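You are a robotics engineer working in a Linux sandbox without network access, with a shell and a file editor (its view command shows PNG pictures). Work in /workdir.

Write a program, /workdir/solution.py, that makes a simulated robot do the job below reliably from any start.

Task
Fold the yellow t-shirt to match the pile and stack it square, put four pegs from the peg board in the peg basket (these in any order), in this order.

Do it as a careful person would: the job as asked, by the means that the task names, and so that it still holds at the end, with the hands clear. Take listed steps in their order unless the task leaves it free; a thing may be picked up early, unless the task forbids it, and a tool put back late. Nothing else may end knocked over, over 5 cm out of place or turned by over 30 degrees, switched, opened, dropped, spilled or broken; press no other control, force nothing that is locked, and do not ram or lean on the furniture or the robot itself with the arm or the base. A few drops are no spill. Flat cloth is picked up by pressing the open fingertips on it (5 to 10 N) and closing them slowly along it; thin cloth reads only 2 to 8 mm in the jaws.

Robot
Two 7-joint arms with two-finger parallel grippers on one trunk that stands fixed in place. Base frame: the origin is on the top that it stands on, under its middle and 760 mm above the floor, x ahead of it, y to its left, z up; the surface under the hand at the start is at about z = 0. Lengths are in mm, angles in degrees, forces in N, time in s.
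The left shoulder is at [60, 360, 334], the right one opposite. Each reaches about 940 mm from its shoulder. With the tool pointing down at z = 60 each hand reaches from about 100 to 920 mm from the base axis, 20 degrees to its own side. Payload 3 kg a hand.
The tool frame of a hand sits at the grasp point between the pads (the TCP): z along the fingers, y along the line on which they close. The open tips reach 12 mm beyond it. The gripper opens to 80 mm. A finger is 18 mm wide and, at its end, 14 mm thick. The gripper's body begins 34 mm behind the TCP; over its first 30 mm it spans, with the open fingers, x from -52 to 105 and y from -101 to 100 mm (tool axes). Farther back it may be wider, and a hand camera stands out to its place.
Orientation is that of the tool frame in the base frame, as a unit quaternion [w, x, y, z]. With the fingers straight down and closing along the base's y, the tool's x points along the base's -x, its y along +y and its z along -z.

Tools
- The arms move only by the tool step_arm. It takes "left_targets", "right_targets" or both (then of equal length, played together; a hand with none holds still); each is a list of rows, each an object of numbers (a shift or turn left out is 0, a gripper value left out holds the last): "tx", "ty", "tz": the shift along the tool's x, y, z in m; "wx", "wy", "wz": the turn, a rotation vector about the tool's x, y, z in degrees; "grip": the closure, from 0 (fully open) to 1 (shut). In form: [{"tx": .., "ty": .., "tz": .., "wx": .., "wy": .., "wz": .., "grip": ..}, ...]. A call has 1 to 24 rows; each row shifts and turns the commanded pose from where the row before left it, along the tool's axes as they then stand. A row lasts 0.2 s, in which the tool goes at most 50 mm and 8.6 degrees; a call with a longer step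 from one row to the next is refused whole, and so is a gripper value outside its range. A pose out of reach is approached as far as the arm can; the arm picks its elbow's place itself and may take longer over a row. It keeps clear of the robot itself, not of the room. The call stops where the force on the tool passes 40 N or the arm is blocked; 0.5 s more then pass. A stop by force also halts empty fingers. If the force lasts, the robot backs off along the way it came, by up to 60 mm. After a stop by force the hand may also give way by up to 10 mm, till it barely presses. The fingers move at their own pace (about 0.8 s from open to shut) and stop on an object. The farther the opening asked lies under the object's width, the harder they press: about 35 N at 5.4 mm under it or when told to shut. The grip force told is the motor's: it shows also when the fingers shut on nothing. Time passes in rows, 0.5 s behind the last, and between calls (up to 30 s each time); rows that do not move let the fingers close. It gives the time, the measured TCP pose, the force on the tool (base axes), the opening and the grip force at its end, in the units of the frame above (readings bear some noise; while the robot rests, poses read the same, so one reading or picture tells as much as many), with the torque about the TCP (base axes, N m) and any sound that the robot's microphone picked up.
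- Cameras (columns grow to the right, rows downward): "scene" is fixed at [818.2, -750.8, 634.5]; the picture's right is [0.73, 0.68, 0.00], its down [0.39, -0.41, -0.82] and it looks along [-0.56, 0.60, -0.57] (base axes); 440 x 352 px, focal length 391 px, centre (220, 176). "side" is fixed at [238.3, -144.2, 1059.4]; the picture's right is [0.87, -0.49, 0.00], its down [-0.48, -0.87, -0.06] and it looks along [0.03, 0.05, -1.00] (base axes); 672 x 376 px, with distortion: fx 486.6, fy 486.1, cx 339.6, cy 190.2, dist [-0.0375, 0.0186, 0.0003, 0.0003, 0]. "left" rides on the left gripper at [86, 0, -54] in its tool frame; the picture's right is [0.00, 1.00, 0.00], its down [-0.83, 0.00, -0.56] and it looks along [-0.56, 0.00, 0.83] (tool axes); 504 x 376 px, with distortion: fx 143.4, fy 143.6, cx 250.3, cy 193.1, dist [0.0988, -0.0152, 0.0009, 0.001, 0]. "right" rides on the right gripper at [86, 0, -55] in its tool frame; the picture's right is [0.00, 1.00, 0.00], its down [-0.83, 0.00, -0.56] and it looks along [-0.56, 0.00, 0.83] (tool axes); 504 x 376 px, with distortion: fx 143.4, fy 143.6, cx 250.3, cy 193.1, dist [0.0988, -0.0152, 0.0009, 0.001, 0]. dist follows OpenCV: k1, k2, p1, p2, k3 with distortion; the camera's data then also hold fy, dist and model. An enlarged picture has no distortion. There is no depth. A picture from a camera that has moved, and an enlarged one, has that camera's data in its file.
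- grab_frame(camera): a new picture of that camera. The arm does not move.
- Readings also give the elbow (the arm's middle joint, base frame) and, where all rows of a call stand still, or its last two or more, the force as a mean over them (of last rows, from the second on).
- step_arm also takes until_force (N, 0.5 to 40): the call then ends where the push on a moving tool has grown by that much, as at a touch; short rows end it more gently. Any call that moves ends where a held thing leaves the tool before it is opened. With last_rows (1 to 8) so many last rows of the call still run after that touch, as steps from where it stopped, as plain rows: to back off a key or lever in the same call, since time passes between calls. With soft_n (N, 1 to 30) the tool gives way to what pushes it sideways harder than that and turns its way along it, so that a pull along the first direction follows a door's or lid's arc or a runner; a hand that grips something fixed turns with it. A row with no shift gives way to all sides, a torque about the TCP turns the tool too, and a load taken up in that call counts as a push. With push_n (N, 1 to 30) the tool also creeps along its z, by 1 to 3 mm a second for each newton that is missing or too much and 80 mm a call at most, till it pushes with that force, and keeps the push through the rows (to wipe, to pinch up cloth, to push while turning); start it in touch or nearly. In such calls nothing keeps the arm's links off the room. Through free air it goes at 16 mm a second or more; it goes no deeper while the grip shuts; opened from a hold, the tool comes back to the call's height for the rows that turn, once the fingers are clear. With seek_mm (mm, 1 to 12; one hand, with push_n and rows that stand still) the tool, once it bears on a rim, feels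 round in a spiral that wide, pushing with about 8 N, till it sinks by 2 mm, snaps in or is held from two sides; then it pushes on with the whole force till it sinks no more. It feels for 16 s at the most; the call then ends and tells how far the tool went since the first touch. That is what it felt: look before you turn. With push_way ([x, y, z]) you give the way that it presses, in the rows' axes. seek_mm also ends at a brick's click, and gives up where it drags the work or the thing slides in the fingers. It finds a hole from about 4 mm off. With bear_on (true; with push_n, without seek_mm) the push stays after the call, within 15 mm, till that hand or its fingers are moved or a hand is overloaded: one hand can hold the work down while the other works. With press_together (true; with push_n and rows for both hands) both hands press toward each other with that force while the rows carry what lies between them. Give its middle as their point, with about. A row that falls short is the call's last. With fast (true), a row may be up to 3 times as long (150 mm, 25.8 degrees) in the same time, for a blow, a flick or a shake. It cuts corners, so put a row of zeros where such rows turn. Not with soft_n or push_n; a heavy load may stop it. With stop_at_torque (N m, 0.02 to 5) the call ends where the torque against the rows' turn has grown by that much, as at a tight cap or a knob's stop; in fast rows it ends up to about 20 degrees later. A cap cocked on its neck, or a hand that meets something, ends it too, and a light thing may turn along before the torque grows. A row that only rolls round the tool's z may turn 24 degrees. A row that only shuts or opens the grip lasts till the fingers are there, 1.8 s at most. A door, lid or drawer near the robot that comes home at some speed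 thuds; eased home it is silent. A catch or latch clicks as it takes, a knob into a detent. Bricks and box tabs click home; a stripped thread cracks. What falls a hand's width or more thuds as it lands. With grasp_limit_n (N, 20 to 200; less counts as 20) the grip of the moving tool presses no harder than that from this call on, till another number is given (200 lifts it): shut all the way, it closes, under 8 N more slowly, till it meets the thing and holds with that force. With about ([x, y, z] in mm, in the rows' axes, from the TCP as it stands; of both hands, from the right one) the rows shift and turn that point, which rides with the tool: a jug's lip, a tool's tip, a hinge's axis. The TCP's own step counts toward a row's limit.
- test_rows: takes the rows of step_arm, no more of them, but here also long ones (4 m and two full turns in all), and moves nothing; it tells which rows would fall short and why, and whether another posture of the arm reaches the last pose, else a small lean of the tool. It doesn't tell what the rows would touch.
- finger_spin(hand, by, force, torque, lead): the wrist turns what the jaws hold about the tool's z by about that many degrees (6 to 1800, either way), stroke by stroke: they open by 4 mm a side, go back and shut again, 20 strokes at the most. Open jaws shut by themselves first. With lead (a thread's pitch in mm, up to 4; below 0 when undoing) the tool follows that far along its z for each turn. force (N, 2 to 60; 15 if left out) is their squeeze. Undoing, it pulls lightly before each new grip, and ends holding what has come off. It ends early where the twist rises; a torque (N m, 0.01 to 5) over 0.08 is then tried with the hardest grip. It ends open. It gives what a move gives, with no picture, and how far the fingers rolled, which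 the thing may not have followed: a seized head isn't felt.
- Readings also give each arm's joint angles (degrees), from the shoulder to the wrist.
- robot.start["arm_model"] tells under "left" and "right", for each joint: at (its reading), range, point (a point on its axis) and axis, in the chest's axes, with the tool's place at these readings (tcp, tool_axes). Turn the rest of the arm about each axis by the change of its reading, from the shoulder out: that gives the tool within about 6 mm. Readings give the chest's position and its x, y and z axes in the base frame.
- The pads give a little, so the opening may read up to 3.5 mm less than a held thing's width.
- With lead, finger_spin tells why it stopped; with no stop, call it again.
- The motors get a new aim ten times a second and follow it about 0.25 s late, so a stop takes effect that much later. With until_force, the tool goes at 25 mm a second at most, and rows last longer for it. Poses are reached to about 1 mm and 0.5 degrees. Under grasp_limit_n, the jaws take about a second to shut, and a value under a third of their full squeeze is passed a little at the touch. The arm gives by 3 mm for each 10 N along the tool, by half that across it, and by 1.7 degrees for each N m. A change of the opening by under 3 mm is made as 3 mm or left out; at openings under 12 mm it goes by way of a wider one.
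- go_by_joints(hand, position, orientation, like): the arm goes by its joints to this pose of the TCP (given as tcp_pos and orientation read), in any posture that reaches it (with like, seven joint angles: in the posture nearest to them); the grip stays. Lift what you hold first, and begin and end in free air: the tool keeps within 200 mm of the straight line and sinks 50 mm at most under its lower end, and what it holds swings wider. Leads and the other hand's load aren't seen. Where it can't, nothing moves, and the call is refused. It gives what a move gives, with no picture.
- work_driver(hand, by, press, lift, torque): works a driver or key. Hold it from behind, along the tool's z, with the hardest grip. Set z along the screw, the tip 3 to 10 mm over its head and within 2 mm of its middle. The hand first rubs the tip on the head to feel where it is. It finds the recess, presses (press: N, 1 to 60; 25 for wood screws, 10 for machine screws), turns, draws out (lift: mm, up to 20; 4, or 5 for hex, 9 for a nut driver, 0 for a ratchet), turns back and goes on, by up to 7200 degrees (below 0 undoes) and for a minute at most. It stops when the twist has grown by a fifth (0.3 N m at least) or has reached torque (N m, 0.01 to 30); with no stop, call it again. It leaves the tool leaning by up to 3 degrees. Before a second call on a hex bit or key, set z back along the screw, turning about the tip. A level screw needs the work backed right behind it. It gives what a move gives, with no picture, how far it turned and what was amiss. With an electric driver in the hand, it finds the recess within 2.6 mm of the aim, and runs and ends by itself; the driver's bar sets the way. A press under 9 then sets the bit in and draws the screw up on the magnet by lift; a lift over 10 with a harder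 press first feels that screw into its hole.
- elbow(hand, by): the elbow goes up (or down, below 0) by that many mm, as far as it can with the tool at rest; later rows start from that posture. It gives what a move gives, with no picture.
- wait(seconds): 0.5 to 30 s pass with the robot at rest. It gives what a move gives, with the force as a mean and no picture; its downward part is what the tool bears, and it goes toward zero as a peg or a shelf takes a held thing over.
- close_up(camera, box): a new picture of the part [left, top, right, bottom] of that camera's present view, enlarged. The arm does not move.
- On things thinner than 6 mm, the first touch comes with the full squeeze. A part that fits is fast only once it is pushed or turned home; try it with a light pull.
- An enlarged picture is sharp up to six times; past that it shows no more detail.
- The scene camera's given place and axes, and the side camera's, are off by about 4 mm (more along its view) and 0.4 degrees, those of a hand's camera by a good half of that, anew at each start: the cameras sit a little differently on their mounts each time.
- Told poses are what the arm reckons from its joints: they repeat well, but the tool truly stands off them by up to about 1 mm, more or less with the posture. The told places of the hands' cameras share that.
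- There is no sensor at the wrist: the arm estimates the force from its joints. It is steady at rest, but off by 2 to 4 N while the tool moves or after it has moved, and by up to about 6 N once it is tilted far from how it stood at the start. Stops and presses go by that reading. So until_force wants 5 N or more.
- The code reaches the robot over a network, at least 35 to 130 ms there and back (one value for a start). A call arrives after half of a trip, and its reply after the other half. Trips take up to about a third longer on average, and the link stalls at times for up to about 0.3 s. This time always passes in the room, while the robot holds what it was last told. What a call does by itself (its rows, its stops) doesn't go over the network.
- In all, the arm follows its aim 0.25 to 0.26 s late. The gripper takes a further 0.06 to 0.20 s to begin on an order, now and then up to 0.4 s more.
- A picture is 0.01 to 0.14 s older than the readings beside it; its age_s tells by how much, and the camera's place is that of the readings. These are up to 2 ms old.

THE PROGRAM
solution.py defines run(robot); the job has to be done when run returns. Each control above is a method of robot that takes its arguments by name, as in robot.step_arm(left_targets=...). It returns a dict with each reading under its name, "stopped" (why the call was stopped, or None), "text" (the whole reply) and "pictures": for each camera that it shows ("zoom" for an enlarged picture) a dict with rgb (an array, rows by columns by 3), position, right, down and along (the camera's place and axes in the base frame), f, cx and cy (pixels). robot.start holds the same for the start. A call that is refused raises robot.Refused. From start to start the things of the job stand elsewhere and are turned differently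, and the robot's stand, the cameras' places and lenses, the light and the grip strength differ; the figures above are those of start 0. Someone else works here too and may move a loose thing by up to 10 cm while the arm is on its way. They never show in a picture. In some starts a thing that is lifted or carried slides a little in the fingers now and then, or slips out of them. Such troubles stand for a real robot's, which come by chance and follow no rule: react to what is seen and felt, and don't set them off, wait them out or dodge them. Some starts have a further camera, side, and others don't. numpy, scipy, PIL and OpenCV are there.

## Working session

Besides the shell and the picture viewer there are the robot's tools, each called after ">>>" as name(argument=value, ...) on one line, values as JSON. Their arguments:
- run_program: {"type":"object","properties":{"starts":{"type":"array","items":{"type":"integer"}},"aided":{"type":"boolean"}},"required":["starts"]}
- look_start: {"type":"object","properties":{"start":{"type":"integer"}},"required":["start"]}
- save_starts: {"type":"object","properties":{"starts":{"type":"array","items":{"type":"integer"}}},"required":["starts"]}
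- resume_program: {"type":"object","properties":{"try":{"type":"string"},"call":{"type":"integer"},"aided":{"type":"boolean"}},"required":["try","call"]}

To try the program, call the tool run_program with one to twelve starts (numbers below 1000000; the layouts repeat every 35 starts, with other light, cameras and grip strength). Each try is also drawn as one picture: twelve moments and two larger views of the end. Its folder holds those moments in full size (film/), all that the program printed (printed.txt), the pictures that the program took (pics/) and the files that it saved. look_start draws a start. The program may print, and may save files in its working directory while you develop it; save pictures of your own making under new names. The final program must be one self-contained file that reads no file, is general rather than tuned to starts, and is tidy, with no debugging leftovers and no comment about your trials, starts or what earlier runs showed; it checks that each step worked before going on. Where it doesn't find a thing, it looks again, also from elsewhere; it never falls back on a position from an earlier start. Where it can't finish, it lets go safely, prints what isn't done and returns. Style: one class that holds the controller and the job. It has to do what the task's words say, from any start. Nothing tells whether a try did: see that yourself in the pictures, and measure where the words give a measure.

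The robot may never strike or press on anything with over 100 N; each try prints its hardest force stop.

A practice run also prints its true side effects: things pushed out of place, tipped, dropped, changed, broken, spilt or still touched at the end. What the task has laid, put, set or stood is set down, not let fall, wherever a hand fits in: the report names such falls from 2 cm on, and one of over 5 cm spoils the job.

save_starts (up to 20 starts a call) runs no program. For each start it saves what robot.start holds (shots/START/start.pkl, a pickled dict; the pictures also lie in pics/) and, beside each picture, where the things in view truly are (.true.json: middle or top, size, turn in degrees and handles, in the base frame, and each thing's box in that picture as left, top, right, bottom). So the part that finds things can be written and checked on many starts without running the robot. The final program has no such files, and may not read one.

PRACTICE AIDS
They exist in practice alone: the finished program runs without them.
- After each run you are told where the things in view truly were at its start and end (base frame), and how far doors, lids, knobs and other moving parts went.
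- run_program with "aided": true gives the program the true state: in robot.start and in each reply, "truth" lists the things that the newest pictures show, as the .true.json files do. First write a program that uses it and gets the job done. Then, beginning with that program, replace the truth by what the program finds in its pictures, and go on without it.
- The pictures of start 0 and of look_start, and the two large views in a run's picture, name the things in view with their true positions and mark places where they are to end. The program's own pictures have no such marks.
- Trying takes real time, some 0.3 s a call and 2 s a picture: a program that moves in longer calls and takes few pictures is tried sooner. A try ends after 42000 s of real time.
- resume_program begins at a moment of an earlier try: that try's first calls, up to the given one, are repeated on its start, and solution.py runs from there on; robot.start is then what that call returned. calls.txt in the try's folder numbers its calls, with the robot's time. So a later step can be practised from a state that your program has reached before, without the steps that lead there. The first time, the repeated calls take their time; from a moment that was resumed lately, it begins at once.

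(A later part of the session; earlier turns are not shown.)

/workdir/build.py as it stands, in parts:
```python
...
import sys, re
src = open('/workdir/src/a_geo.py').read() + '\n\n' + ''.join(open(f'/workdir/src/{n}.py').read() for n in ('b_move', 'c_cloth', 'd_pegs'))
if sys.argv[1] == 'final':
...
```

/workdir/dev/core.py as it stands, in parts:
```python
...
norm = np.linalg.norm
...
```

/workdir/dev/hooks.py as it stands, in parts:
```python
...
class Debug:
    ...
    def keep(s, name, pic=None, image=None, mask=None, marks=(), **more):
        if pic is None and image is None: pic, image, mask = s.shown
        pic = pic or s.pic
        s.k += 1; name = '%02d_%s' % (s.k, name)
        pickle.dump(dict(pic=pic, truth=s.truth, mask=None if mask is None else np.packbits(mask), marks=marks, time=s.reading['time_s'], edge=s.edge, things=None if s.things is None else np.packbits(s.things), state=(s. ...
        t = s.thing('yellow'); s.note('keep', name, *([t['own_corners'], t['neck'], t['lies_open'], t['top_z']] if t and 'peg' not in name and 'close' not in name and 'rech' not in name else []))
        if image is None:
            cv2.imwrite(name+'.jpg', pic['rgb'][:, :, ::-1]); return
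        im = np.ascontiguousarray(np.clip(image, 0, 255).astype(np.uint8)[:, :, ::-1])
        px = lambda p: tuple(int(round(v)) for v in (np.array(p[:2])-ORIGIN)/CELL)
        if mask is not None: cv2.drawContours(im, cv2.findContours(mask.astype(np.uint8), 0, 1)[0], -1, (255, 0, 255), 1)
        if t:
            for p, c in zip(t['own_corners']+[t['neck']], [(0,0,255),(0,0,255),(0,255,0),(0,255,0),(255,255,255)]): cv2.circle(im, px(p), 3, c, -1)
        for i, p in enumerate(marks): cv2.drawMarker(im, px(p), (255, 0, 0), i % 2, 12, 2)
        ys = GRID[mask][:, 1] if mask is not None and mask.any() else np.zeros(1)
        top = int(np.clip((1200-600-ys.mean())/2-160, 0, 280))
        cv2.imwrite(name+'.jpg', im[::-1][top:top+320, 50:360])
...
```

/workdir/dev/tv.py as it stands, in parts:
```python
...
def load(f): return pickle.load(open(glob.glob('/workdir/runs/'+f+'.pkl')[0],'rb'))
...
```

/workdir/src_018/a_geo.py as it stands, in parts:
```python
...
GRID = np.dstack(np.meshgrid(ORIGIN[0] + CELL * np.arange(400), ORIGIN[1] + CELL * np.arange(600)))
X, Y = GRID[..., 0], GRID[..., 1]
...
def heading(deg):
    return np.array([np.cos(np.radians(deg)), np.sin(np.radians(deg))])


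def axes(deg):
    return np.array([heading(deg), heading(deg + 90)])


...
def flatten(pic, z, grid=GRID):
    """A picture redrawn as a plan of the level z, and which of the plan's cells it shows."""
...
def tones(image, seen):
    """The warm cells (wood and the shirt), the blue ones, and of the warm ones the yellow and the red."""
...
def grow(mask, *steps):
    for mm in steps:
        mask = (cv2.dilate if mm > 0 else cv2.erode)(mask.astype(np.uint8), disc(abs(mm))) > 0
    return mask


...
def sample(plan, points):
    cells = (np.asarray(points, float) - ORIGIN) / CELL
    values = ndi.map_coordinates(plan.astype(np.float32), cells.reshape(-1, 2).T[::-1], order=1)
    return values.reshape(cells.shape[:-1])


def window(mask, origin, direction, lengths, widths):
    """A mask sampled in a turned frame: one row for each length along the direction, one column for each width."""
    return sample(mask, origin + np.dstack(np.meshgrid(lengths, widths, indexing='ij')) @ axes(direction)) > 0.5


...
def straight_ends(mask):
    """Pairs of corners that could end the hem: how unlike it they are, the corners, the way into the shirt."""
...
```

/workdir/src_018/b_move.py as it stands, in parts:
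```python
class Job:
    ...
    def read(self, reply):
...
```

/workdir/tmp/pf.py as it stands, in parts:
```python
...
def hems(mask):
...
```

View /workdir/tmp/o.jpg

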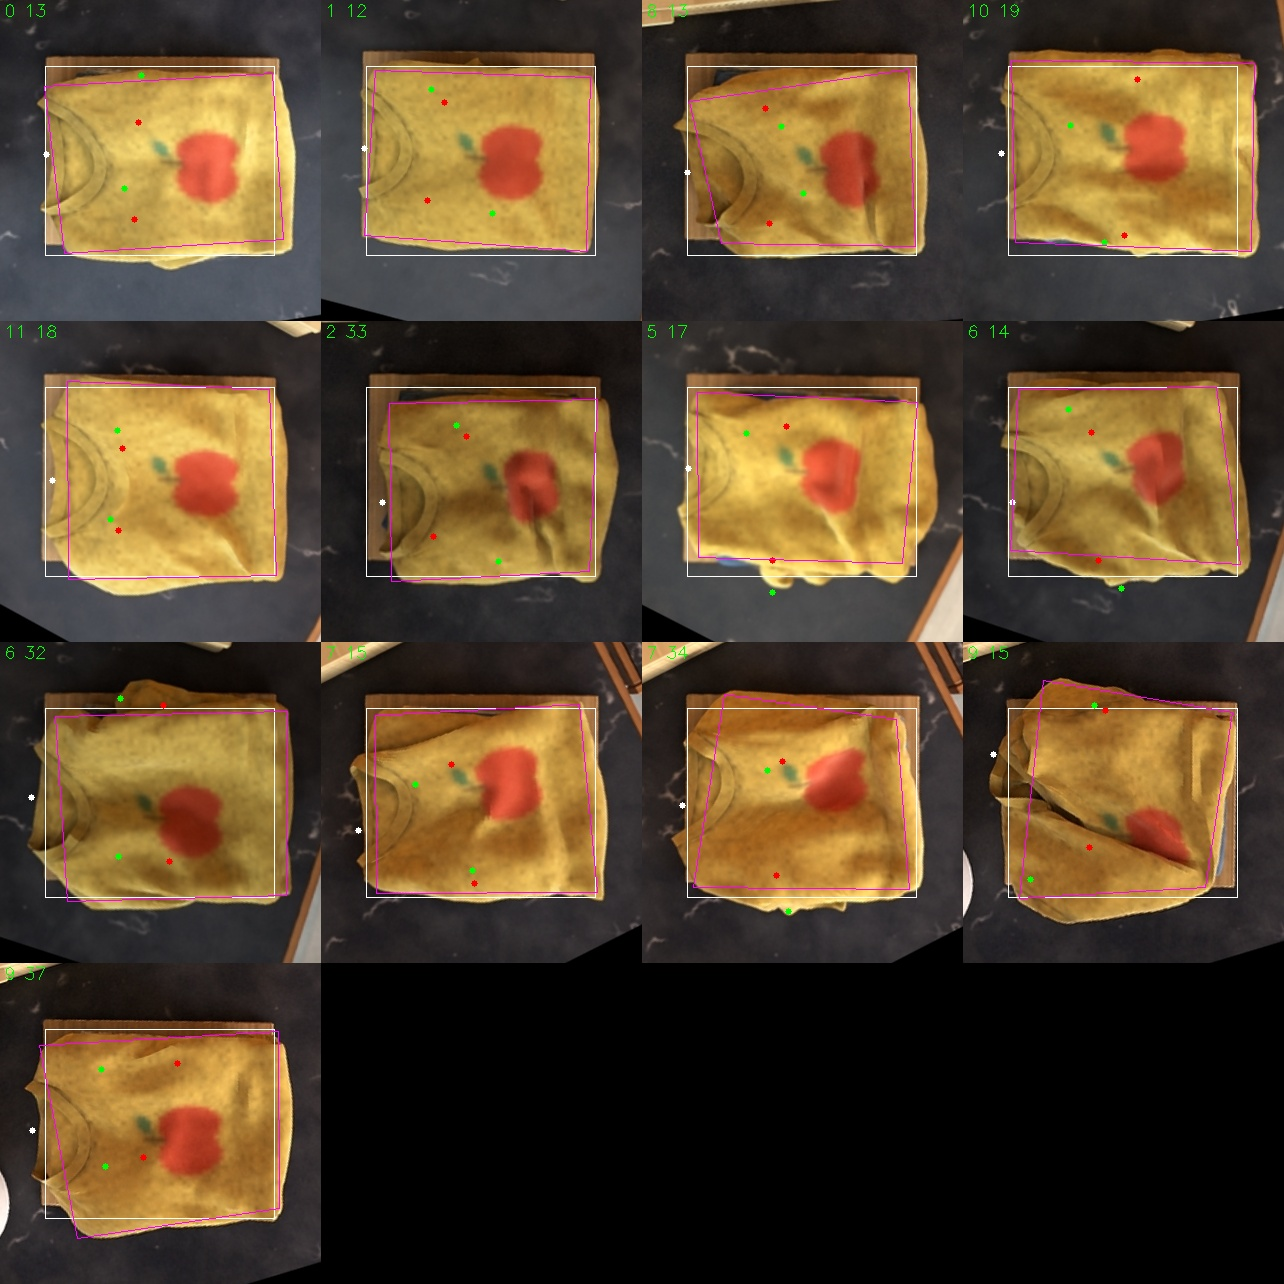

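```bash
cd /workdir; cat > tmp/t30.py <<'E'
import sys,glob,pickle,os,numpy as np,cv2
exec(open('/workdir/src/a_geo.py').read())
rows=[]
for run in sys.argv[1:]:
  for dd in sorted(glob.glob(f'runs/{run}_start*')):
    fs=[f for f in sorted(glob.glob(dd+'/[0-9]*.pkl')) if f.split('_')[-1][:-4] in ('hem','spread','flip')]
    prev=None
    for f in fs:
        k=f.split('_')[-1][:-4]
        if k=='flip' and prev=='flip': continue
        d=pickle.load(open(f,'rb')); pk=prev; prev=k
        T=[t for t in d['truth'] or [] if t['name'].startswith('yellow')]
        if not T or d['mask'] is None: continue
        m=np.unpackbits(d['mask'])[:X.size].reshape(X.shape)>0
        image,seen=flatten(d['pic'],6)
        C=np.array(T[0]['own_corners'])[:,:2]
        best=None
        for unlike,p,q,way in straight_ends(m):
            e=min(max(norm(p-C[0]),norm(q-C[1])),max(norm(p-C[1]),norm(q-C[0])))
            if unlike<0.6 and (best is None or e<best[0]): best=(e,unlike,p,q,way)
        if best is None or best[0]>90: continue
        e,unlike,p,q,way=best; mid=(p+q)/2
        sh=ndi.gaussian_gradient_magnitude(np.log(image[...,1]+4),1.5)
        depth=((GRID[m]-mid)@heading(way)).max()
        tr=mid+np.dstack(np.meshgrid(np.arange(35,min(depth-70,330) if depth>335 else 150,2),np.arange(-115,116,2)))@axes(way)
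        s=sample(sh,tr)
        s=s[sample(grow(tones(image,seen)[3],-2,14),tr)<.5]
        W=window(m,mid,way,np.arange(20,150,4),np.arange(-200,200,2)).sum(1)*2
        rows.append((f,k,pk,d['state'][1],d['state'][2],e,unlike,norm(p-q),np.median(W),W.min(),depth,*np.percentile(s,[50,90,99])))
pickle.dump(rows,open('tmp/hems.pkl','wb'))
for r in rows: print('%-26s prev=%-6s L%d T%d err %3.0f unl %.2f pq %3.0f W %3.0f/%3.0f depth %3.0f sh %.3f %.3f %.3f'%(r[0][5:-4].replace('start',''),*r[2:]))
E
python3 tmp/t30.py 017 018
```

```text
017_1/03_hem               prev=spread L0 T0 err   8 unl 0.11 pq 316 W 320/314 depth 270 sh 0.008 0.021 0.051
017_1/04_flip              prev=hem    L1 T0 err   9 unl 0.13 pq 308 W 322/318 depth 432 sh 0.008 0.014 0.021
017_1/17_hem               prev=spread L0 T0 err  21 unl 0.20 pq 253 W 240/214 depth 399 sh 0.011 0.066 0.192
017_1/19_hem               prev=spread L0 T0 err  23 unl 0.20 pq 243 W 256/252 depth 433 sh 0.011 0.064 0.189
017_12/04_hem              prev=spread L0 T0 err   8 unl 0.23 pq 267 W 306/294 depth 415 sh 0.009 0.022 0.050
017_12/05_flip             prev=hem    L1 T0 err  13 unl 0.11 pq 319 W 318/316 depth 417 sh 0.008 0.014 0.022
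017_18/04_spread           prev=spread L0 T0 err   3 unl 0.06 pq 304 W 310/308 depth 360 sh 0.015 0.040 0.082
017_18/06_hem              prev=spread L0 T0 err   6 unl 0.08 pq 315 W 324/322 depth 327 sh 0.007 0.013 0.018
017_18/07_flip             prev=hem    L1 T0 err   8 unl 0.10 pq 316 W 326/324 depth 442 sh 0.007 0.013 0.018
017_18/21_hem              prev=spread L0 T0 err  81 unl 0.17 pq 248 W 256/254 depth 368 sh 0.015 0.049 0.166
017_18/22_hem              prev=hem    L0 T1 err  71 unl 0.36 pq 253 W 230/212 depth 298 sh 0.022 0.084 0.191
017_18/23_spread           prev=hem    L1 T0 err  75 unl 0.58 pq 298 W 322/298 depth 356 sh 0.014 0.045 0.216
017_18/24_hem              prev=spread L0 T0 err   8 unl 0.09 pq 307 W 316/314 depth 325 sh 0.008 0.014 0.021
017_18/25_flip             prev=hem    L1 T0 err   9 unl 0.10 pq 314 W 322/320 depth 440 sh 0.008 0.014 0.020
017_19/03_hem              prev=spread L0 T0 err  12 unl 0.39 pq 220 W 240/224 depth 274 sh 0.043 0.105 0.286
017_19/04_hem              prev=hem    L1 T0 err  18 unl 0.16 pq 284 W 312/308 depth 422 sh 0.010 0.023 0.058
017_19/05_hem              prev=hem    L1 T1 err   6 unl 0.01 pq 294 W 316/306 depth 291 sh 0.015 0.041 0.075
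017_19/06_flip             prev=hem    L2 T0 err  21 unl 0.15 pq 295 W 316/314 depth 437 sh 0.012 0.033 0.091
017_21/04_spread           prev=spread L0 T0 err  51 unl 0.28 pq 263 W 286/262 depth 384 sh 0.013 0.040 0.082
017_21/05_spread           prev=spread L0 T0 err  68 unl 0.28 pq 277 W 268/246 depth 388 sh 0.019 0.080 0.189
017_21/06_hem              prev=spread L0 T0 err   9 unl 0.10 pq 320 W 318/314 depth 386 sh 0.011 0.039 0.089
017_21/07_spread           prev=hem    L0 T0 err  22 unl 0.58 pq 233 W 256/118 depth 166 sh 0.022 0.065 0.241
017_21/08_spread           prev=spread L0 T0 err  72 unl 0.54 pq 327 W 264/178 depth 255 sh 0.018 0.073 0.258
017_21/10_hem              prev=spread L0 T0 err   9 unl 0.05 pq 302 W 322/310 depth 338 sh 0.012 0.034 0.077
017_21/11_hem              prev=hem    L1 T0 err   9 unl 0.14 pq 302 W 326/322 depth 437 sh 0.008 0.016 0.031
017_26/04_hem              prev=spread L0 T0 err  11 unl 0.34 pq 255 W 316/282 depth 421 sh 0.017 0.063 0.126
017_26/05_flip             prev=hem    L1 T0 err  25 unl 0.15 pq 314 W 324/320 depth 431 sh 0.015 0.050 0.095
017_28/03_hem              prev=spread L0 T0 err  12 unl 0.14 pq 299 W 324/310 depth 288 sh 0.016 0.033 0.054
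017_28/04_hem              prev=hem    L0 T1 err   6 unl 0.17 pq 308 W 326/318 depth 284 sh 0.026 0.054 0.094
017_28/05_flip             prev=hem    L1 T0 err  16 unl 0.15 pq 301 W 322/314 depth 441 sh 0.009 0.032 0.091
017_3/03_hem               prev=spread L0 T0 err   6 unl 0.17 pq 303 W 322/316 depth 262 sh 0.010 0.029 0.057
017_3/04_flip              prev=hem    L1 T0 err  12 unl 0.20 pq 323 W 326/324 depth 420 sh 0.007 0.013 0.025
017_34/03_hem              prev=spread L0 T0 err   9 unl 0.16 pq 316 W 324/322 depth 262 sh 0.011 0.034 0.086
017_34/04_flip             prev=hem    L1 T0 err  12 unl 0.15 pq 298 W 326/322 depth 434 sh 0.009 0.016 0.025
017_5/04_spread            prev=spread L0 T0 err  44 unl 0.22 pq 267 W 314/288 depth 422 sh 0.014 0.041 0.108
017_5/09_spread            prev=spread L0 T0 err  41 unl 0.24 pq 242 W 294/262 depth 419 sh 0.010 0.037 0.083
017_5/10_spread            prev=spread L0 T0 err  42 unl 0.23 pq 249 W 296/266 depth 416 sh 0.010 0.036 0.083
017_5/11_spread            prev=spread L0 T0 err  21 unl 0.31 pq 236 W 290/272 depth 424 sh 0.010 0.028 0.069
017_7/04_hem               prev=spread L0 T0 err  34 unl 0.34 pq 242 W 306/300 depth 407 sh 0.022 0.075 0.166
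017_7/05_flip              prev=hem    L1 T0 err  37 unl 0.10 pq 316 W 320/304 depth 427 sh 0.017 0.063 0.137
017_9/06_hem               prev=spread L0 T0 err  14 unl 0.15 pq 278 W 308/300 depth 327 sh 0.012 0.024 0.046
017_9/07_hem               prev=hem    L1 T0 err  13 unl 0.14 pq 293 W 316/312 depth 429 sh 0.011 0.025 0.069
017_9/08_hem               prev=hem    L1 T1 err  11 unl 0.07 pq 296 W 316/312 depth 273 sh 0.016 0.049 0.090
017_9/09_flip              prev=hem    L2 T0 err   9 unl 0.11 pq 307 W 316/314 depth 427 sh 0.012 0.032 0.112
018_0/03_hem               prev=spread L0 T0 err   6 unl 0.10 pq 285 W 314/288 depth 249 sh 0.019 0.050 0.114
018_0/04_hem               prev=hem    L0 T1 err  11 unl 0.03 pq 294 W 296/280 depth 269 sh 0.023 0.053 0.122
018_0/05_flip              prev=hem    L1 T0 err  13 unl 0.11 pq 320 W 318/316 depth 414 sh 0.010 0.027 0.058
018_1/03_hem               prev=spread L0 T0 err   7 unl 0.18 pq 290 W 322/314 depth 254 sh 0.012 0.036 0.071
018_1/04_flip              prev=hem    L1 T0 err  16 unl 0.14 pq 296 W 322/318 depth 434 sh 0.008 0.017 0.037
018_10/06_hem              prev=spread L0 T0 err   5 unl 0.14 pq 298 W 312/308 depth 327 sh 0.009 0.017 0.029
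018_10/07_hem              prev=hem    L1 T0 err   7 unl 0.08 pq 312 W 322/318 depth 433 sh 0.010 0.021 0.040
018_10/08_flip             prev=hem    L2 T0 err  10 unl 0.04 pq 311 W 314/310 depth 432 sh 0.010 0.023 0.055
018_11/04_hem              prev=spread L0 T0 err  25 unl 0.23 pq 265 W 302/292 depth 412 sh 0.016 0.043 0.083
018_11/05_spread           prev=hem    L0 T0 err  27 unl 0.26 pq 290 W 302/292 depth 403 sh 0.015 0.042 0.084
018_11/06_spread           prev=spread L0 T0 err  28 unl 0.27 pq 284 W 306/298 depth 402 sh 0.014 0.040 0.099
018_11/07_hem              prev=spread L0 T0 err   7 unl 0.11 pq 313 W 320/316 depth 338 sh 0.009 0.022 0.058
018_11/08_hem              prev=hem    L1 T0 err   3 unl 0.10 pq 314 W 324/324 depth 429 sh 0.008 0.015 0.026
018_11/09_hem              prev=hem    L1 T1 err   7 unl 0.03 pq 310 W 320/314 depth 279 sh 0.011 0.026 0.044
018_11/10_flip             prev=hem    L2 T0 err  18 unl 0.10 pq 310 W 326/322 depth 418 sh 0.009 0.018 0.052
018_2/03_hem               prev=spread L0 T0 err  11 unl 0.14 pq 286 W 312/304 depth 269 sh 0.019 0.051 0.105
018_2/04_hem               prev=hem    L0 T1 err  10 unl 0.07 pq 292 W 320/314 depth 283 sh 0.017 0.047 0.086
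018_2/05_hem               prev=hem    L1 T0 err  12 unl 0.16 pq 314 W 318/308 depth 420 sh 0.011 0.040 0.136
018_2/06_flip              prev=hem    L2 T0 err  16 unl 0.14 pq 294 W 316/312 depth 433 sh 0.011 0.039 0.120
018_2/18_hem               prev=spread L0 T0 err  22 unl 0.57 pq 275 W 298/262 depth 366 sh 0.023 0.098 0.275
018_2/19_hem               prev=hem    L0 T0 err  38 unl 0.35 pq 237 W 270/254 depth 391 sh 0.027 0.094 0.265
018_2/20_spread            prev=hem    L0 T0 err  35 unl 0.38 pq 239 W 270/254 depth 389 sh 0.026 0.091 0.254
018_2/21_hem               prev=spread L0 T0 err   4 unl 0.11 pq 294 W 314/310 depth 344 sh 0.011 0.031 0.098
018_2/22_spread            prev=hem    L0 T0 err  70 unl 0.39 pq 323 W 294/278 depth 236 sh 0.036 0.115 0.290
018_2/23_spread            prev=spread L0 T0 err  69 unl 0.39 pq 319 W 296/278 depth 236 sh 0.038 0.114 0.294
018_2/24_hem               prev=spread L0 T0 err  11 unl 0.11 pq 306 W 322/318 depth 314 sh 0.008 0.016 0.025
018_2/25_flip              prev=hem    L1 T0 err   7 unl 0.07 pq 314 W 322/320 depth 428 sh 0.008 0.016 0.027
018_21/03_hem              prev=spread L0 T0 err  27 unl 0.37 pq 259 W 276/266 depth 345 sh 0.013 0.040 0.209
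018_21/04_hem              prev=hem    L1 T0 err  28 unl 0.13 pq 270 W 286/278 depth 414 sh 0.014 0.051 0.086
018_21/05_flip             prev=hem    L2 T0 err  26 unl 0.13 pq 278 W 298/288 depth 418 sh 0.013 0.036 0.060
018_21/11_hem              prev=spread L0 T0 err  68 unl 0.14 pq 260 W 256/246 depth 430 sh 0.013 0.048 0.168
018_21/12_hem              prev=hem    L1 T0 err  58 unl 0.10 pq 258 W 254/250 depth 425 sh 0.016 0.058 0.101
018_21/13_hem              prev=hem    L2 T0 err  58 unl 0.09 pq 257 W 254/252 depth 430 sh 0.017 0.063 0.120
018_21/14_hem              prev=hem    L3 T0 err  58 unl 0.08 pq 256 W 254/252 depth 430 sh 0.022 0.072 0.173
018_21/15_spread           prev=hem    L4 T0 err  58 unl 0.10 pq 254 W 256/254 depth 428 sh 0.019 0.070 0.152
018_21/16_hem              prev=spread L0 T0 err  57 unl 0.15 pq 314 W 282/254 depth 416 sh 0.018 0.082 0.184
018_21/17_hem              prev=hem    L1 T0 err  57 unl 0.04 pq 312 W 302/296 depth 423 sh 0.018 0.056 0.134
018_21/18_flip             prev=hem    L2 T0 err  54 unl 0.08 pq 307 W 312/308 depth 418 sh 0.016 0.058 0.098
018_4/03_spread            prev=spread L0 T0 err  65 unl 0.52 pq 220 W 236/226 depth 259 sh 0.037 0.106 0.434
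018_4/04_hem               prev=spread L0 T0 err  26 unl 0.17 pq 255 W 286/274 depth 392 sh 0.027 0.082 0.160
018_4/05_spread            prev=hem    L0 T0 err  74 unl 0.56 pq 273 W 216/122 depth 209 sh 0.055 0.198 0.381
018_4/06_hem               prev=spread L0 T0 err  22 unl 0.11 pq 298 W 310/302 depth 411 sh 0.024 0.057 0.097
018_4/07_hem               prev=hem    L1 T0 err  33 unl 0.11 pq 320 W 320/314 depth 395 sh 0.025 0.067 0.142
018_4/08_hem               prev=hem    L2 T0 err  34 unl 0.06 pq 312 W 316/312 depth 406 sh 0.022 0.067 0.173
018_4/09_flip              prev=hem    L3 T0 err  33 unl 0.10 pq 312 W 316/310 depth 402 sh 0.023 0.067 0.134
018_4/34_hem               prev=spread L0 T0 err  16 unl 0.11 pq 300 W 324/322 depth 332 sh 0.011 0.026 0.070
018_4/35_hem               prev=hem    L1 T0 err  12 unl 0.06 pq 298 W 322/316 depth 415 sh 0.011 0.023 0.041
018_4/36_hem               prev=hem    L1 T1 err   6 unl 0.06 pq 312 W 306/298 depth 282 sh 0.016 0.036 0.071
018_4/37_flip              prev=hem    L2 T0 err  24 unl 0.13 pq 301 W 314/310 depth 432 sh 0.014 0.051 0.133
018_5/04_spread            prev=spread L0 T0 err  28 unl 0.16 pq 302 W 320/306 depth 415 sh 0.018 0.061 0.123
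018_5/06_hem               prev=spread L0 T0 err  34 unl 0.31 pq 261 W 306/276 depth 410 sh 0.012 0.028 0.053
018_5/07_flip              prev=hem    L1 T0 err  43 unl 0.13 pq 290 W 308/298 depth 410 sh 0.012 0.030 0.054
018_5/24_hem               prev=spread L0 T0 err  14 unl 0.07 pq 270 W 272/236 depth 359 sh 0.025 0.091 0.204
018_5/25_flip              prev=hem    L1 T0 err  13 unl 0.10 pq 306 W 320/316 depth 421 sh 0.011 0.035 0.089
018_6/03_hem               prev=spread L0 T0 err  40 unl 0.37 pq 237 W 274/256 depth 359 sh 0.016 0.061 0.398
018_6/04_hem               prev=hem    L1 T0 err  19 unl 0.17 pq 288 W 316/306 depth 403 sh 0.023 0.074 0.184
018_6/05_hem               prev=hem    L2 T0 err  23 unl 0.15 pq 291 W 302/294 depth 402 sh 0.026 0.081 0.160
018_6/06_flip              prev=hem    L3 T0 err  17 unl 0.05 pq 299 W 304/298 depth 403 sh 0.022 0.062 0.162
018_6/22_hem               prev=hem    L1 T0 err  35 unl 0.16 pq 299 W 296/278 depth 418 sh 0.014 0.065 0.190
018_6/23_hem               prev=hem    L1 T1 err  25 unl 0.09 pq 309 W 318/314 depth 283 sh 0.017 0.052 0.092
018_6/24_flip              prev=hem    L2 T0 err  25 unl 0.11 pq 315 W 324/318 depth 435 sh 0.011 0.025 0.055
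018_7/03_hem               prev=spread L0 T0 err  82 unl 0.22 pq 229 W 240/230 depth 359 sh 0.022 0.083 0.321
018_7/04_hem               prev=hem    L1 T0 err  42 unl 0.15 pq 252 W 272/260 depth 422 sh 0.037 0.100 0.160
018_7/05_hem               prev=hem    L1 T1 err  54 unl 0.17 pq 260 W 264/260 depth 292 sh 0.038 0.100 0.203
018_7/06_flip              prev=hem    L2 T0 err  30 unl 0.15 pq 252 W 288/272 depth 428 sh 0.022 0.069 0.147
018_7/23_spread            prev=spread L0 T0 err  73 unl 0.12 pq 274 W 270/202 depth 339 sh 0.039 0.148 0.334
018_7/24_hem               prev=spread L0 T0 err  48 unl 0.07 pq 315 W 304/284 depth 387 sh 0.021 0.058 0.105
018_7/25_hem               prev=hem    L1 T0 err  38 unl 0.13 pq 302 W 318/316 depth 425 sh 0.018 0.047 0.094
018_7/26_flip              prev=hem    L2 T0 err  44 unl 0.04 pq 313 W 320/314 depth 434 sh 0.020 0.053 0.108
018_8/03_hem               prev=spread L0 T0 err   6 unl 0.12 pq 302 W 322/314 depth 299 sh 0.009 0.018 0.028
018_8/04_hem               prev=hem    L0 T1 err   3 unl 0.09 pq 310 W 322/320 depth 253 sh 0.017 0.044 0.074
018_8/05_flip              prev=hem    L1 T0 err   7 unl 0.16 pq 296 W 320/314 depth 434 sh 0.010 0.032 0.114
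018_9/04_hem               prev=spread L0 T0 err  33 unl 0.21 pq 264 W 294/278 depth 400 sh 0.015 0.052 0.140
018_9/05_hem               prev=hem    L1 T0 err  59 unl 0.18 pq 321 W 322/310 depth 390 sh 0.017 0.057 0.259
018_9/06_hem               prev=hem    L2 T0 err  60 unl 0.06 pq 312 W 314/306 depth 399 sh 0.016 0.047 0.121
018_9/07_flip              prev=hem    L3 T0 err  58 unl 0.07 pq 314 W 316/306 depth 400 sh 0.015 0.045 0.102
018_9/24_hem               prev=spread L0 T0 err  49 unl 0.25 pq 225 W 198/172 depth 359 sh 0.037 0.158 0.367
018_9/25_spread            prev=hem    L0 T0 err  53 unl 0.19 pq 242 W 216/182 depth 364 sh 0.030 0.142 0.349
018_9/27_hem               prev=spread L0 T0 err  25 unl 0.15 pq 272 W 282/268 depth 381 sh 0.021 0.084 0.331
018_9/28_hem               prev=hem    L0 T1 err  28 unl 0.16 pq 278 W 304/296 depth 276 sh 0.020 0.044 0.071
018_9/29_flip              prev=hem    L1 T0 err  24 unl 0.14 pq 277 W 312/296 depth 422 sh 0.015 0.045 0.098
```

```bash
cd /workdir; for s in 2 7 11 9; do echo "=== $s"; grep -B9 -E 'TROUBLE (a hand cannot|an arm fell|.*blocked)' runs/018_start$s/log.txt | grep -v -E '^    (pair|look|lay at)' | cut -c1-235; done
```

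```text
=== 2
[4568|367.7] recover 1 L 395 139 18 (-0 0 -1) F 0 -0 1 w35.9 g0 j22/-10 R 606 121 15 (-0 -0 -1) F -1 0 1 w36.0 g0 j58/16
[4584|371.0] clear 13 L 343 -57 556 (-3 -0 4) F 0 2 0 w40.0 g0 j2/-22 R 399 -401 334 (1 1 6) F -0 1 0 w40.0 g0 j-38/12
    keep 19_hem [[595.0, 125.0, 5.0], [356.0, 123.0, 12.0], [175.0, -68.0, 9.0], [589.0, -205.0, 27.0]] [370.0, -228.0, 2.0] 0.82 41.0
[4594|375.4] pinch 12 L 410 107 140 (-1 -2 -0) F 1 1 0 w30.0 g0 j1/-29 R 567 81 139 (1 22 1) F -2 -1 -0 w30.0 g0 j51/50
    refused right [568.2, 102.8, 140.0]
    refused right [568.2, 102.8, 140.0]
    TROUBLE a hand cannot get to its place open_out>shake>lay_by_hem>hoist>pinch>travel
--
[4977|414.6] pinch 5 L 301 79 140 (2 -0 0) F 2 2 1 w30.3 g0 j-15/-67 R 352 -200 138 (1 2 2) F -1 0 0 w30.6 g0 j-15/48
[4988|417.0] pinch 5 L 303 79 22 (-0 0 -0) F 1 1 1 w30.3 g0 j22/-23 R 294 -197 23 (-1 -1 -1) F -0 -0 0 w30.6 g0 j17/33
[5035|420.1] pinch {'push_n': 7} 5 L 304 79 15 (-0 -0 7) F 1 2 3 w2.6 g26 j23/-21 R 295 -197 15 (-1 1 8) F -1 -0 2 w3.4 g26 j19/31
       stopped in row 5 (right hand): the force on the tool passed its limit at 50 N (the readings are from after the stop); the commanded pose is now the measured one []
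    TROUBLE stopped in row 5 (right hand): the force on the tool passed its limit at 50 N (the readings are from after the stop); the commanded pose is now the measured one blaming>pinch>play
[5090|424.5] hoist 9 L 591 74 486 (1 -0 -0) F 0 1 -2 w2.6 g26 j-24/-100 R 544 -198 486 (1 -1 -0) F -2 1 -1 w3.4 g26 j-12/39
[5100|425.4] stretch {'until_force': 5} 2 L 592 82 485 (1 0 0) F 2 1 -0 w2.6 g26 j-24/-99 R 543 -206 484 (-1 0 1) F -1 1 1 w3.4 g26 j-12/38
[5124|427.7] lay_by_hem 20 L 707 63 472 (-468 80 -446) F -0 1 -1 w2.6 g26 j-52/-93 R 665 -228 471 (-476 84 -445) F 0 0 -0 w3.4 g26 j13/40
    TROUBLE an arm fell short of its goal open_out>shake>lay_by_hem>go>play
=== 7
[3887|262.9] trail 1 L 536 -63 60 (-0 0 0) F 1 -0 -0 w3.2 g41 j38/-10 R 400 -400 340 (0 0 0) F 0 1 1 w40.3 g0 j-40/-21
[3906|264.3] trail 1 L 536 -63 60 (0 -0 0) F 1 -1 -0 w36.4 g0 j38/-10
[3921|265.3] recover 1 L 536 -63 60 (0 0 0) F 1 -1 -0 w36.4 g0 j38/-10 R 400 -400 340 (0 0 0) F 0 2 1 w36.4 g0 j-40/-21
[3950|268.0] clear 7 L 342 -74 560 (-2 0 -0) F 0 -0 1 w40.3 g0 j4/-6 R 400 -400 340 (-0 -0 0) F 0 -0 1 w40.3 g0 j-40/-21
    keep 19_spread [[417.0, -65.0, 1.0], [393.0, -32.0, 2.0], [365.0, -34.0, 12.0], [396.0, -165.0, 2.0]] [385.0, -99.0, 16.0] 0.19 74.0
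[3958|272.0] pinch 9 L 401 33 140 (1 -23 0) F -0 0 0 w36.4 g0 j7/-13 R 553 -90 140 (-1 2 0) F 2 0 -0 w36.4 g0 j18/0
    refused left [401.9, 10.2, 140.0]
    refused left [401.9, 10.2, 140.0]
    TROUBLE a hand cannot get to its place open_out>shake>spread>hoist>pinch>travel
--
       stopped in row 12 (right hand): the force on the tool changed by as much as was asked; the commanded pose now lies on the row's line, as far along as the tool got []
[4257|293.8] spread 14 L 584 62 38 (-3 -0 -4) F -1 -1 -0 w4.0 g41 j37/-14 R 582 -193 35 (-1 1 -0) F -2 0 1 w2.2 g41 j31/11
[4288|295.3] put_down 1 L 583 62 37 (0 0 1) F 0 0 -0 w36.0 g0 j37/-14 R 581 -193 35 (0 0 0) F -1 -0 0 w36.4 g0 j31/11
[4314|297.9] clear 9 L 338 -77 559 (2 2 1) F -0 0 0 w40.0 g0 j5/-3 R 400 -400 340 (0 0 -0) F 2 1 0 w40.3 g0 j-38/3
    keep 21_spread [[444.0, 32.0, 2.0], [432.0, 46.0, 3.0], [422.0, 15.0, 18.0], [595.0, -190.0, 13.0]] [432.0, -19.0, 27.0] 0.3 57.0
[4327|303.4] pinch 13 L 425 53 140 (1 -19 0) F -0 0 1 w36.0 g0 j7/-17 R 599 11 138 (1 56 2) F 0 0 0 w36.4 g0 j-82/-94
       stopped in row 13 (left hand): the arm was blocked (arm near the other arm); the commanded pose is now the measured one []
    TROUBLE stopped in row 13 (left hand): the arm was blocked (arm near the other arm); the commanded pose is now the measured one open_out>shake>spread>hoist>pinch>travel>go>play
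=== 11
[ 961| 49.1] put_down 1 L 580 99 70 (0 0 0) F 0 -0 -1 w36.4 g0 j29/3 R 580 -258 70 (0 0 0) F -0 0 0 w36.1 g0 j24/-10
[ 972| 52.0] clear 8 L 342 -89 560 (-2 -0 -0) F 1 0 -0 w40.6 g0 j8/22 R 400 -400 340 (-0 -0 0) F 0 1 -0 w40.0 g0 j-39/-16
    keep 04_hem [[339.0, 144.0, 12.0], [589.0, 95.0, 10.0], [606.0, -251.0, 28.0], [277.0, -70.0, 1.0]] [371.0, -246.0, 2.0] 0.85 30.0
[ 985| 56.2] pinch 12 L 586 108 141 (1 0 -1) F 1 -0 -1 w30.5 g0 j21/6 R 367 52 142 (-2 49 -2) F 0 0 1 w30.2 g0 j13/29
    refused right [365.3, 100.5, 140.0]
    refused right [365.3, 100.5, 140.0]
    TROUBLE a hand cannot get to its place open_out>shake>lay_by_hem>hoist>pinch>travel
=== 9
    keep 24_hem [[537.0, -125.0, 8.0], [368.0, -72.0, 2.0], [459.0, 258.0, 3.0], [440.0, 170.0, 8.0]] [494.0, 217.0, 44.0] 0.4 68.0
[6366|434.6] pinch 9 L 334 -49 140 (1 0 -0) F -2 1 -2 w29.7 g0 j8/-10 R 524 -135 138 (1 1 2) F -0 -1 1 w29.4 g0 j21/-52
[6369|435.6] pinch 2 L 336 -49 72 (-1 0 -0) F 0 -0 0 w29.7 g0 j19/-11 R 525 -134 72 (0 -0 0) F -0 1 1 w29.4 g0 j30/-40
[6392|438.4] feel {'until_force': 5} 11 L 335 -48 22 (0 -0 -0) F -2 2 -0 w29.7 g0 j28/-9 R 524 -134 23 (1 -0 -1) F -1 0 1 w29.4 g0 j36/-32
[6492|444.8] pinch {'push_n': 7} 5 L 336 -50 15 (-2 2 8) F -0 1 7 w2.1 g21 j29/-8 R 525 -133 17 (-1 -1 6) F -1 0 7 w3.3 g6 j37/-31
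    WEAK ['right']
[6575|450.6] pinch 2 R 525 -133 17 (0 0 0) F -1 1 8 w3.3 g6 j37/-31
[6603|452.7] hoist 11 L 336 -49 57 (216 197 428) F -1 3 -2 w2.1 g20 j21/-3 R 525 -134 73 (27 76 412) F -1 0 -0 w3.0 g5 j22/5
    TROUBLE an arm fell short of its goal open_out>shake>lay_by_hem>hoist>go>play
```

```bash
cd /workdir; for s in 10 11 1; do echo "=== $s"; grep -A200 RESULT runs/018_start$s/log.txt | grep -B8 -A3 -E 'TROUBLE' | grep -v -E '^    (pair|look|lay at|keep)' | cut -c1-215; done
```

```text
=== 10
    plan 34.5 left [289.3, -378.7] -5.0 [5.0, -0.4] 34.0 False
[4573|442.1] clear 4 L 400 400 340 (-0 0 0) F -2 -2 -0 w40.2 g0 j-40/-21 R 559 -470 480 (1 0 0) F 2 1 -0 w33.5 g0 j-10/-24
[4578|444.8] clear 10 L 289 -378 137 (0 -0 -2) F -2 -0 -0 w34.2 g0 j55/16 R 560 -469 481 (0 -1 -1) F 1 0 -0 w33.5 g0 j-10/-24
    close [[0.25, [273.3, -381.7], 178]] [[279.0, -383.0, 8.0], -3.0]
    plan 34.6 left [273.3, -381.7] -2.0 [5.0, -0.2] 34.0 False
[4588|448.2] take_peg 1 L 273 -382 134 (-0 0 1) F 0 -2 1 w34.2 g0 j55/20
[4590|449.2] take_peg 4 L 274 -382 95 (-0 0 -51) F -0 -1 -0 w34.2 g0 j59/19
    TROUBLE an arm fell short of its goal basket_pegs>take_peg>go>play
[4597|452.9] clear 14 L 399 400 342 (1 0 -2) F -0 -2 -1 w40.2 g0 j-44/-31 R 505 -202 330 (0 -1 0) F 1 -0 0 w33.5 g0 j-7/0
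    basket [[545.3, -272.7], 80] {'centre': [546.0, -274.0, 25.0], 'size': [150.0, 130.0, 50.0], 'yaw': 79.0, 'tilt': 0, 'foot_top_z': [0.0, 50.0]}
    pegs [[0.25999999046325684, [289.3, -378.7], 175]]
--
[4615|459.5] clear 6 L 400 399 339 (0 1 1) F -1 -2 2 w40.2 g0 j-44/-31 R 369 -381 136 (0 2 -1) F 1 1 1 w33.5 g0 j-7/-12
    close [[0.27000001072883606, [282.3, -384.7], 178]] [[279.0, -383.0, 8.0], -3.0]
    plan 41.4 right [282.3, -384.7] -2.0 [-25.0, 0.9] 34.0 False
[4623|462.8] take_peg 1 R 363 -384 136 (-1 -0 -1) F 2 1 1 w33.5 g0 j-5/-12
[4626|464.3] take_peg 5 R 282 -385 43 (-0 0 1) F 1 -1 0 w33.5 g0 j5/-12
[4631|466.9] feel {'until_force': 5} 13 R 283 -385 25 (-0 -0 -11) F 1 -0 0 w33.5 g0 j10/-10
       stopped in row 10 (right hand): the force on the tool passed its limit at 40 N (the readings are from after the stop); the commanded pose is now the measured one []
    TROUBLE stopped in row 10 (right hand): the force on the tool passed its limit at 40 N (the readings are from after the stop); the commanded pose is now the measured one basket_pegs>take_peg>feel>go>play
[4635|469.4] clear 9 L 401 400 340 (-1 -0 0) F -2 -1 0 w40.2 g0 j-44/-31 R 506 -202 330 (-1 -1 0) F 0 0 1 w33.5 g0 j-7/0
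    basket [[545.3, -272.7], 80] {'centre': [546.0, -274.0, 25.0], 'size': [150.0, 130.0, 50.0], 'yaw': 79.0, 'tilt': 0, 'foot_top_z': [0.0, 50.0]}
    pegs [[0.25999999046325684, [287.3, -380.7], 175]]
--
    plan 84.5 left [287.3, -380.7] -5.0 [5.0, -0.4] 34.0 False
[4652|476.3] clear 4 L 400 400 340 (0 -0 -0) F -1 -1 0 w40.2 g0 j-44/-31 R 560 -469 480 (-0 -1 -0) F 2 1 2 w33.5 g0 j-9/-23
[4658|479.8] clear 10 L 286 -381 137 (1 1 -2) F -1 -2 0 w34.2 g0 j54/6 R 560 -471 480 (-0 1 0) F 2 1 1 w33.5 g0 j-9/-23
    close [[0.25, [273.3, -381.7], 178]] [[279.0, -383.0, 8.0], -3.0]
    plan 84.6 left [273.3, -381.7] -2.0 [5.0, -0.2] 34.0 False
[4669|483.4] take_peg 1 L 274 -382 135 (-1 0 0) F 0 -1 -0 w34.2 g0 j56/22
[4674|485.1] take_peg 4 L 271 -382 93 (2 0 -49) F -0 -1 0 w34.2 g0 j59/21
    TROUBLE an arm fell short of its goal basket_pegs>take_peg>go>play
[4685|489.7] clear 14 L 401 400 339 (-1 -0 1) F -1 -2 0 w40.2 g0 j-43/-29 R 506 -203 330 (-1 0 -0) F 2 -0 0 w33.5 g0 j-7/3
    basket [[545.3, -272.7], 80] {'centre': [546.0, -274.0, 25.0], 'size': [150.0, 130.0, 50.0], 'yaw': 79.0, 'tilt': 0, 'foot_top_z': [0.0, 50.0]}
    pegs [[0.25, [287.3, -378.7], 175]]
=== 11
[4455|345.9] clear 3 L 400 400 340 (0 0 0) F 1 -0 0 w39.8 g0 j-45/-32 R 393 -403 134 (-1 0 1) F -1 -1 1 w33.6 g0 j-11/-2
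    close [[1.0099999904632568, [277.0, -448.3], 97], [0.949999988079071, [326.0, -409.3], 103], [0.9300000071525574, [372.0, -401.3], 100]] [[370.0, -399.0, 18.0], 98.0]
    plan 0.33 right [372.0, -401.3] 100.0 [0.0, 0.0] 34.0 True
[4463|349.2] take_peg 1 R 393 -401 135 (-1 -0 -0) F -0 -0 1 w33.6 g0 j-11/-1
[4468|351.3] take_peg 4 R 371 -401 45 (1 -0 -1) F -1 0 -0 w33.6 g0 j9/0
[4474|354.1] feel {'until_force': 5} 13 R 372 -401 22 (0 -0 -8) F -1 0 1 w33.6 g0 j15/1
       stopped in row 11 (right hand): the force on the tool passed its limit at 40 N (the readings are from after the stop); the commanded pose is now the measured one []
    TROUBLE stopped in row 11 (right hand): the force on the tool passed its limit at 40 N (the readings are from after the stop); the commanded pose is now the measured one basket_pegs>take_peg>feel>go>play
[4478|356.0] clear 6 L 400 400 340 (0 -0 0) F 1 -0 0 w39.8 g0 j-45/-32 R 507 -336 330 (-0 0 0) F -1 -0 0 w33.6 g0 j-15/16
    basket [[547.0, -408.3], 88] {'centre': [547.0, -406.0, 25.0], 'size': [150.0, 130.0, 50.0], 'yaw': 87.0, 'tilt': 0, 'foot_top_z': [0.0, 50.0]}
    pegs [[0.8700000047683716, [279.0, -450.3], 95], [0.8600000143051147, [373.0, -402.3], 100], [0.8500000238418579, [327.0, -408.3], 105]]
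=== 1
[2868|291.9] take_peg 4 L 283 -398 44 (-0 0 0) F 2 0 0 w33.5 g0 j62/2
[2873|294.8] feel {'until_force': 5} 13 L 283 -398 23 (-0 0 -9) F 2 0 1 w33.5 g0 j64/2
       stopped in row 12 (left hand): the force on the tool changed by as much as was asked; the commanded pose now lies on the row's line, as far along as the tool got []
[2875|295.6] feel 1 L 283 -398 26 (0 0 0) F 1 0 0 w33.5 g0 j64/2
[2879|296.9] feel {'until_force': 5} 6 L 283 -398 23 (-0 0 -9) F 1 0 1 w33.5 g0 j64/3
       stopped in row 4 (left hand): the force on the tool changed by as much as was asked; the commanded pose now lies on the row's line, as far along as the tool got []
[2880|297.7] feel 1 L 283 -398 25 (-0 -0 -0) F 1 -0 0 w33.5 g0 j64/3
[2883|298.9] take_peg 1 L 283 -398 24 (0 0 0) F 1 -0 -0 w0.0 g25 j64/2
    TROUBLE the peg is not in the jaws basket_pegs>take_peg
[2884|299.9] drop_peg 1 L 283 -398 24 (0 0 0) F 1 -0 0 w26.0 g0 j64/2
[2892|304.4] clear 13 L 402 398 344 (-2 2 -4) F 2 -0 -1 w40.0 g0 j-41/-25 R 504 -355 330 (0 1 0) F 0 0 2 w34.5 g0 j-18/-28
    basket [[544.6, -425.7], 80] {'centre': [543.0, -425.0, 25.0], 'size': [150.0, 130.0, 50.0], 'yaw': 80.0, 'tilt': 0, 'foot_top_z': [0.0, 50.0]}
```

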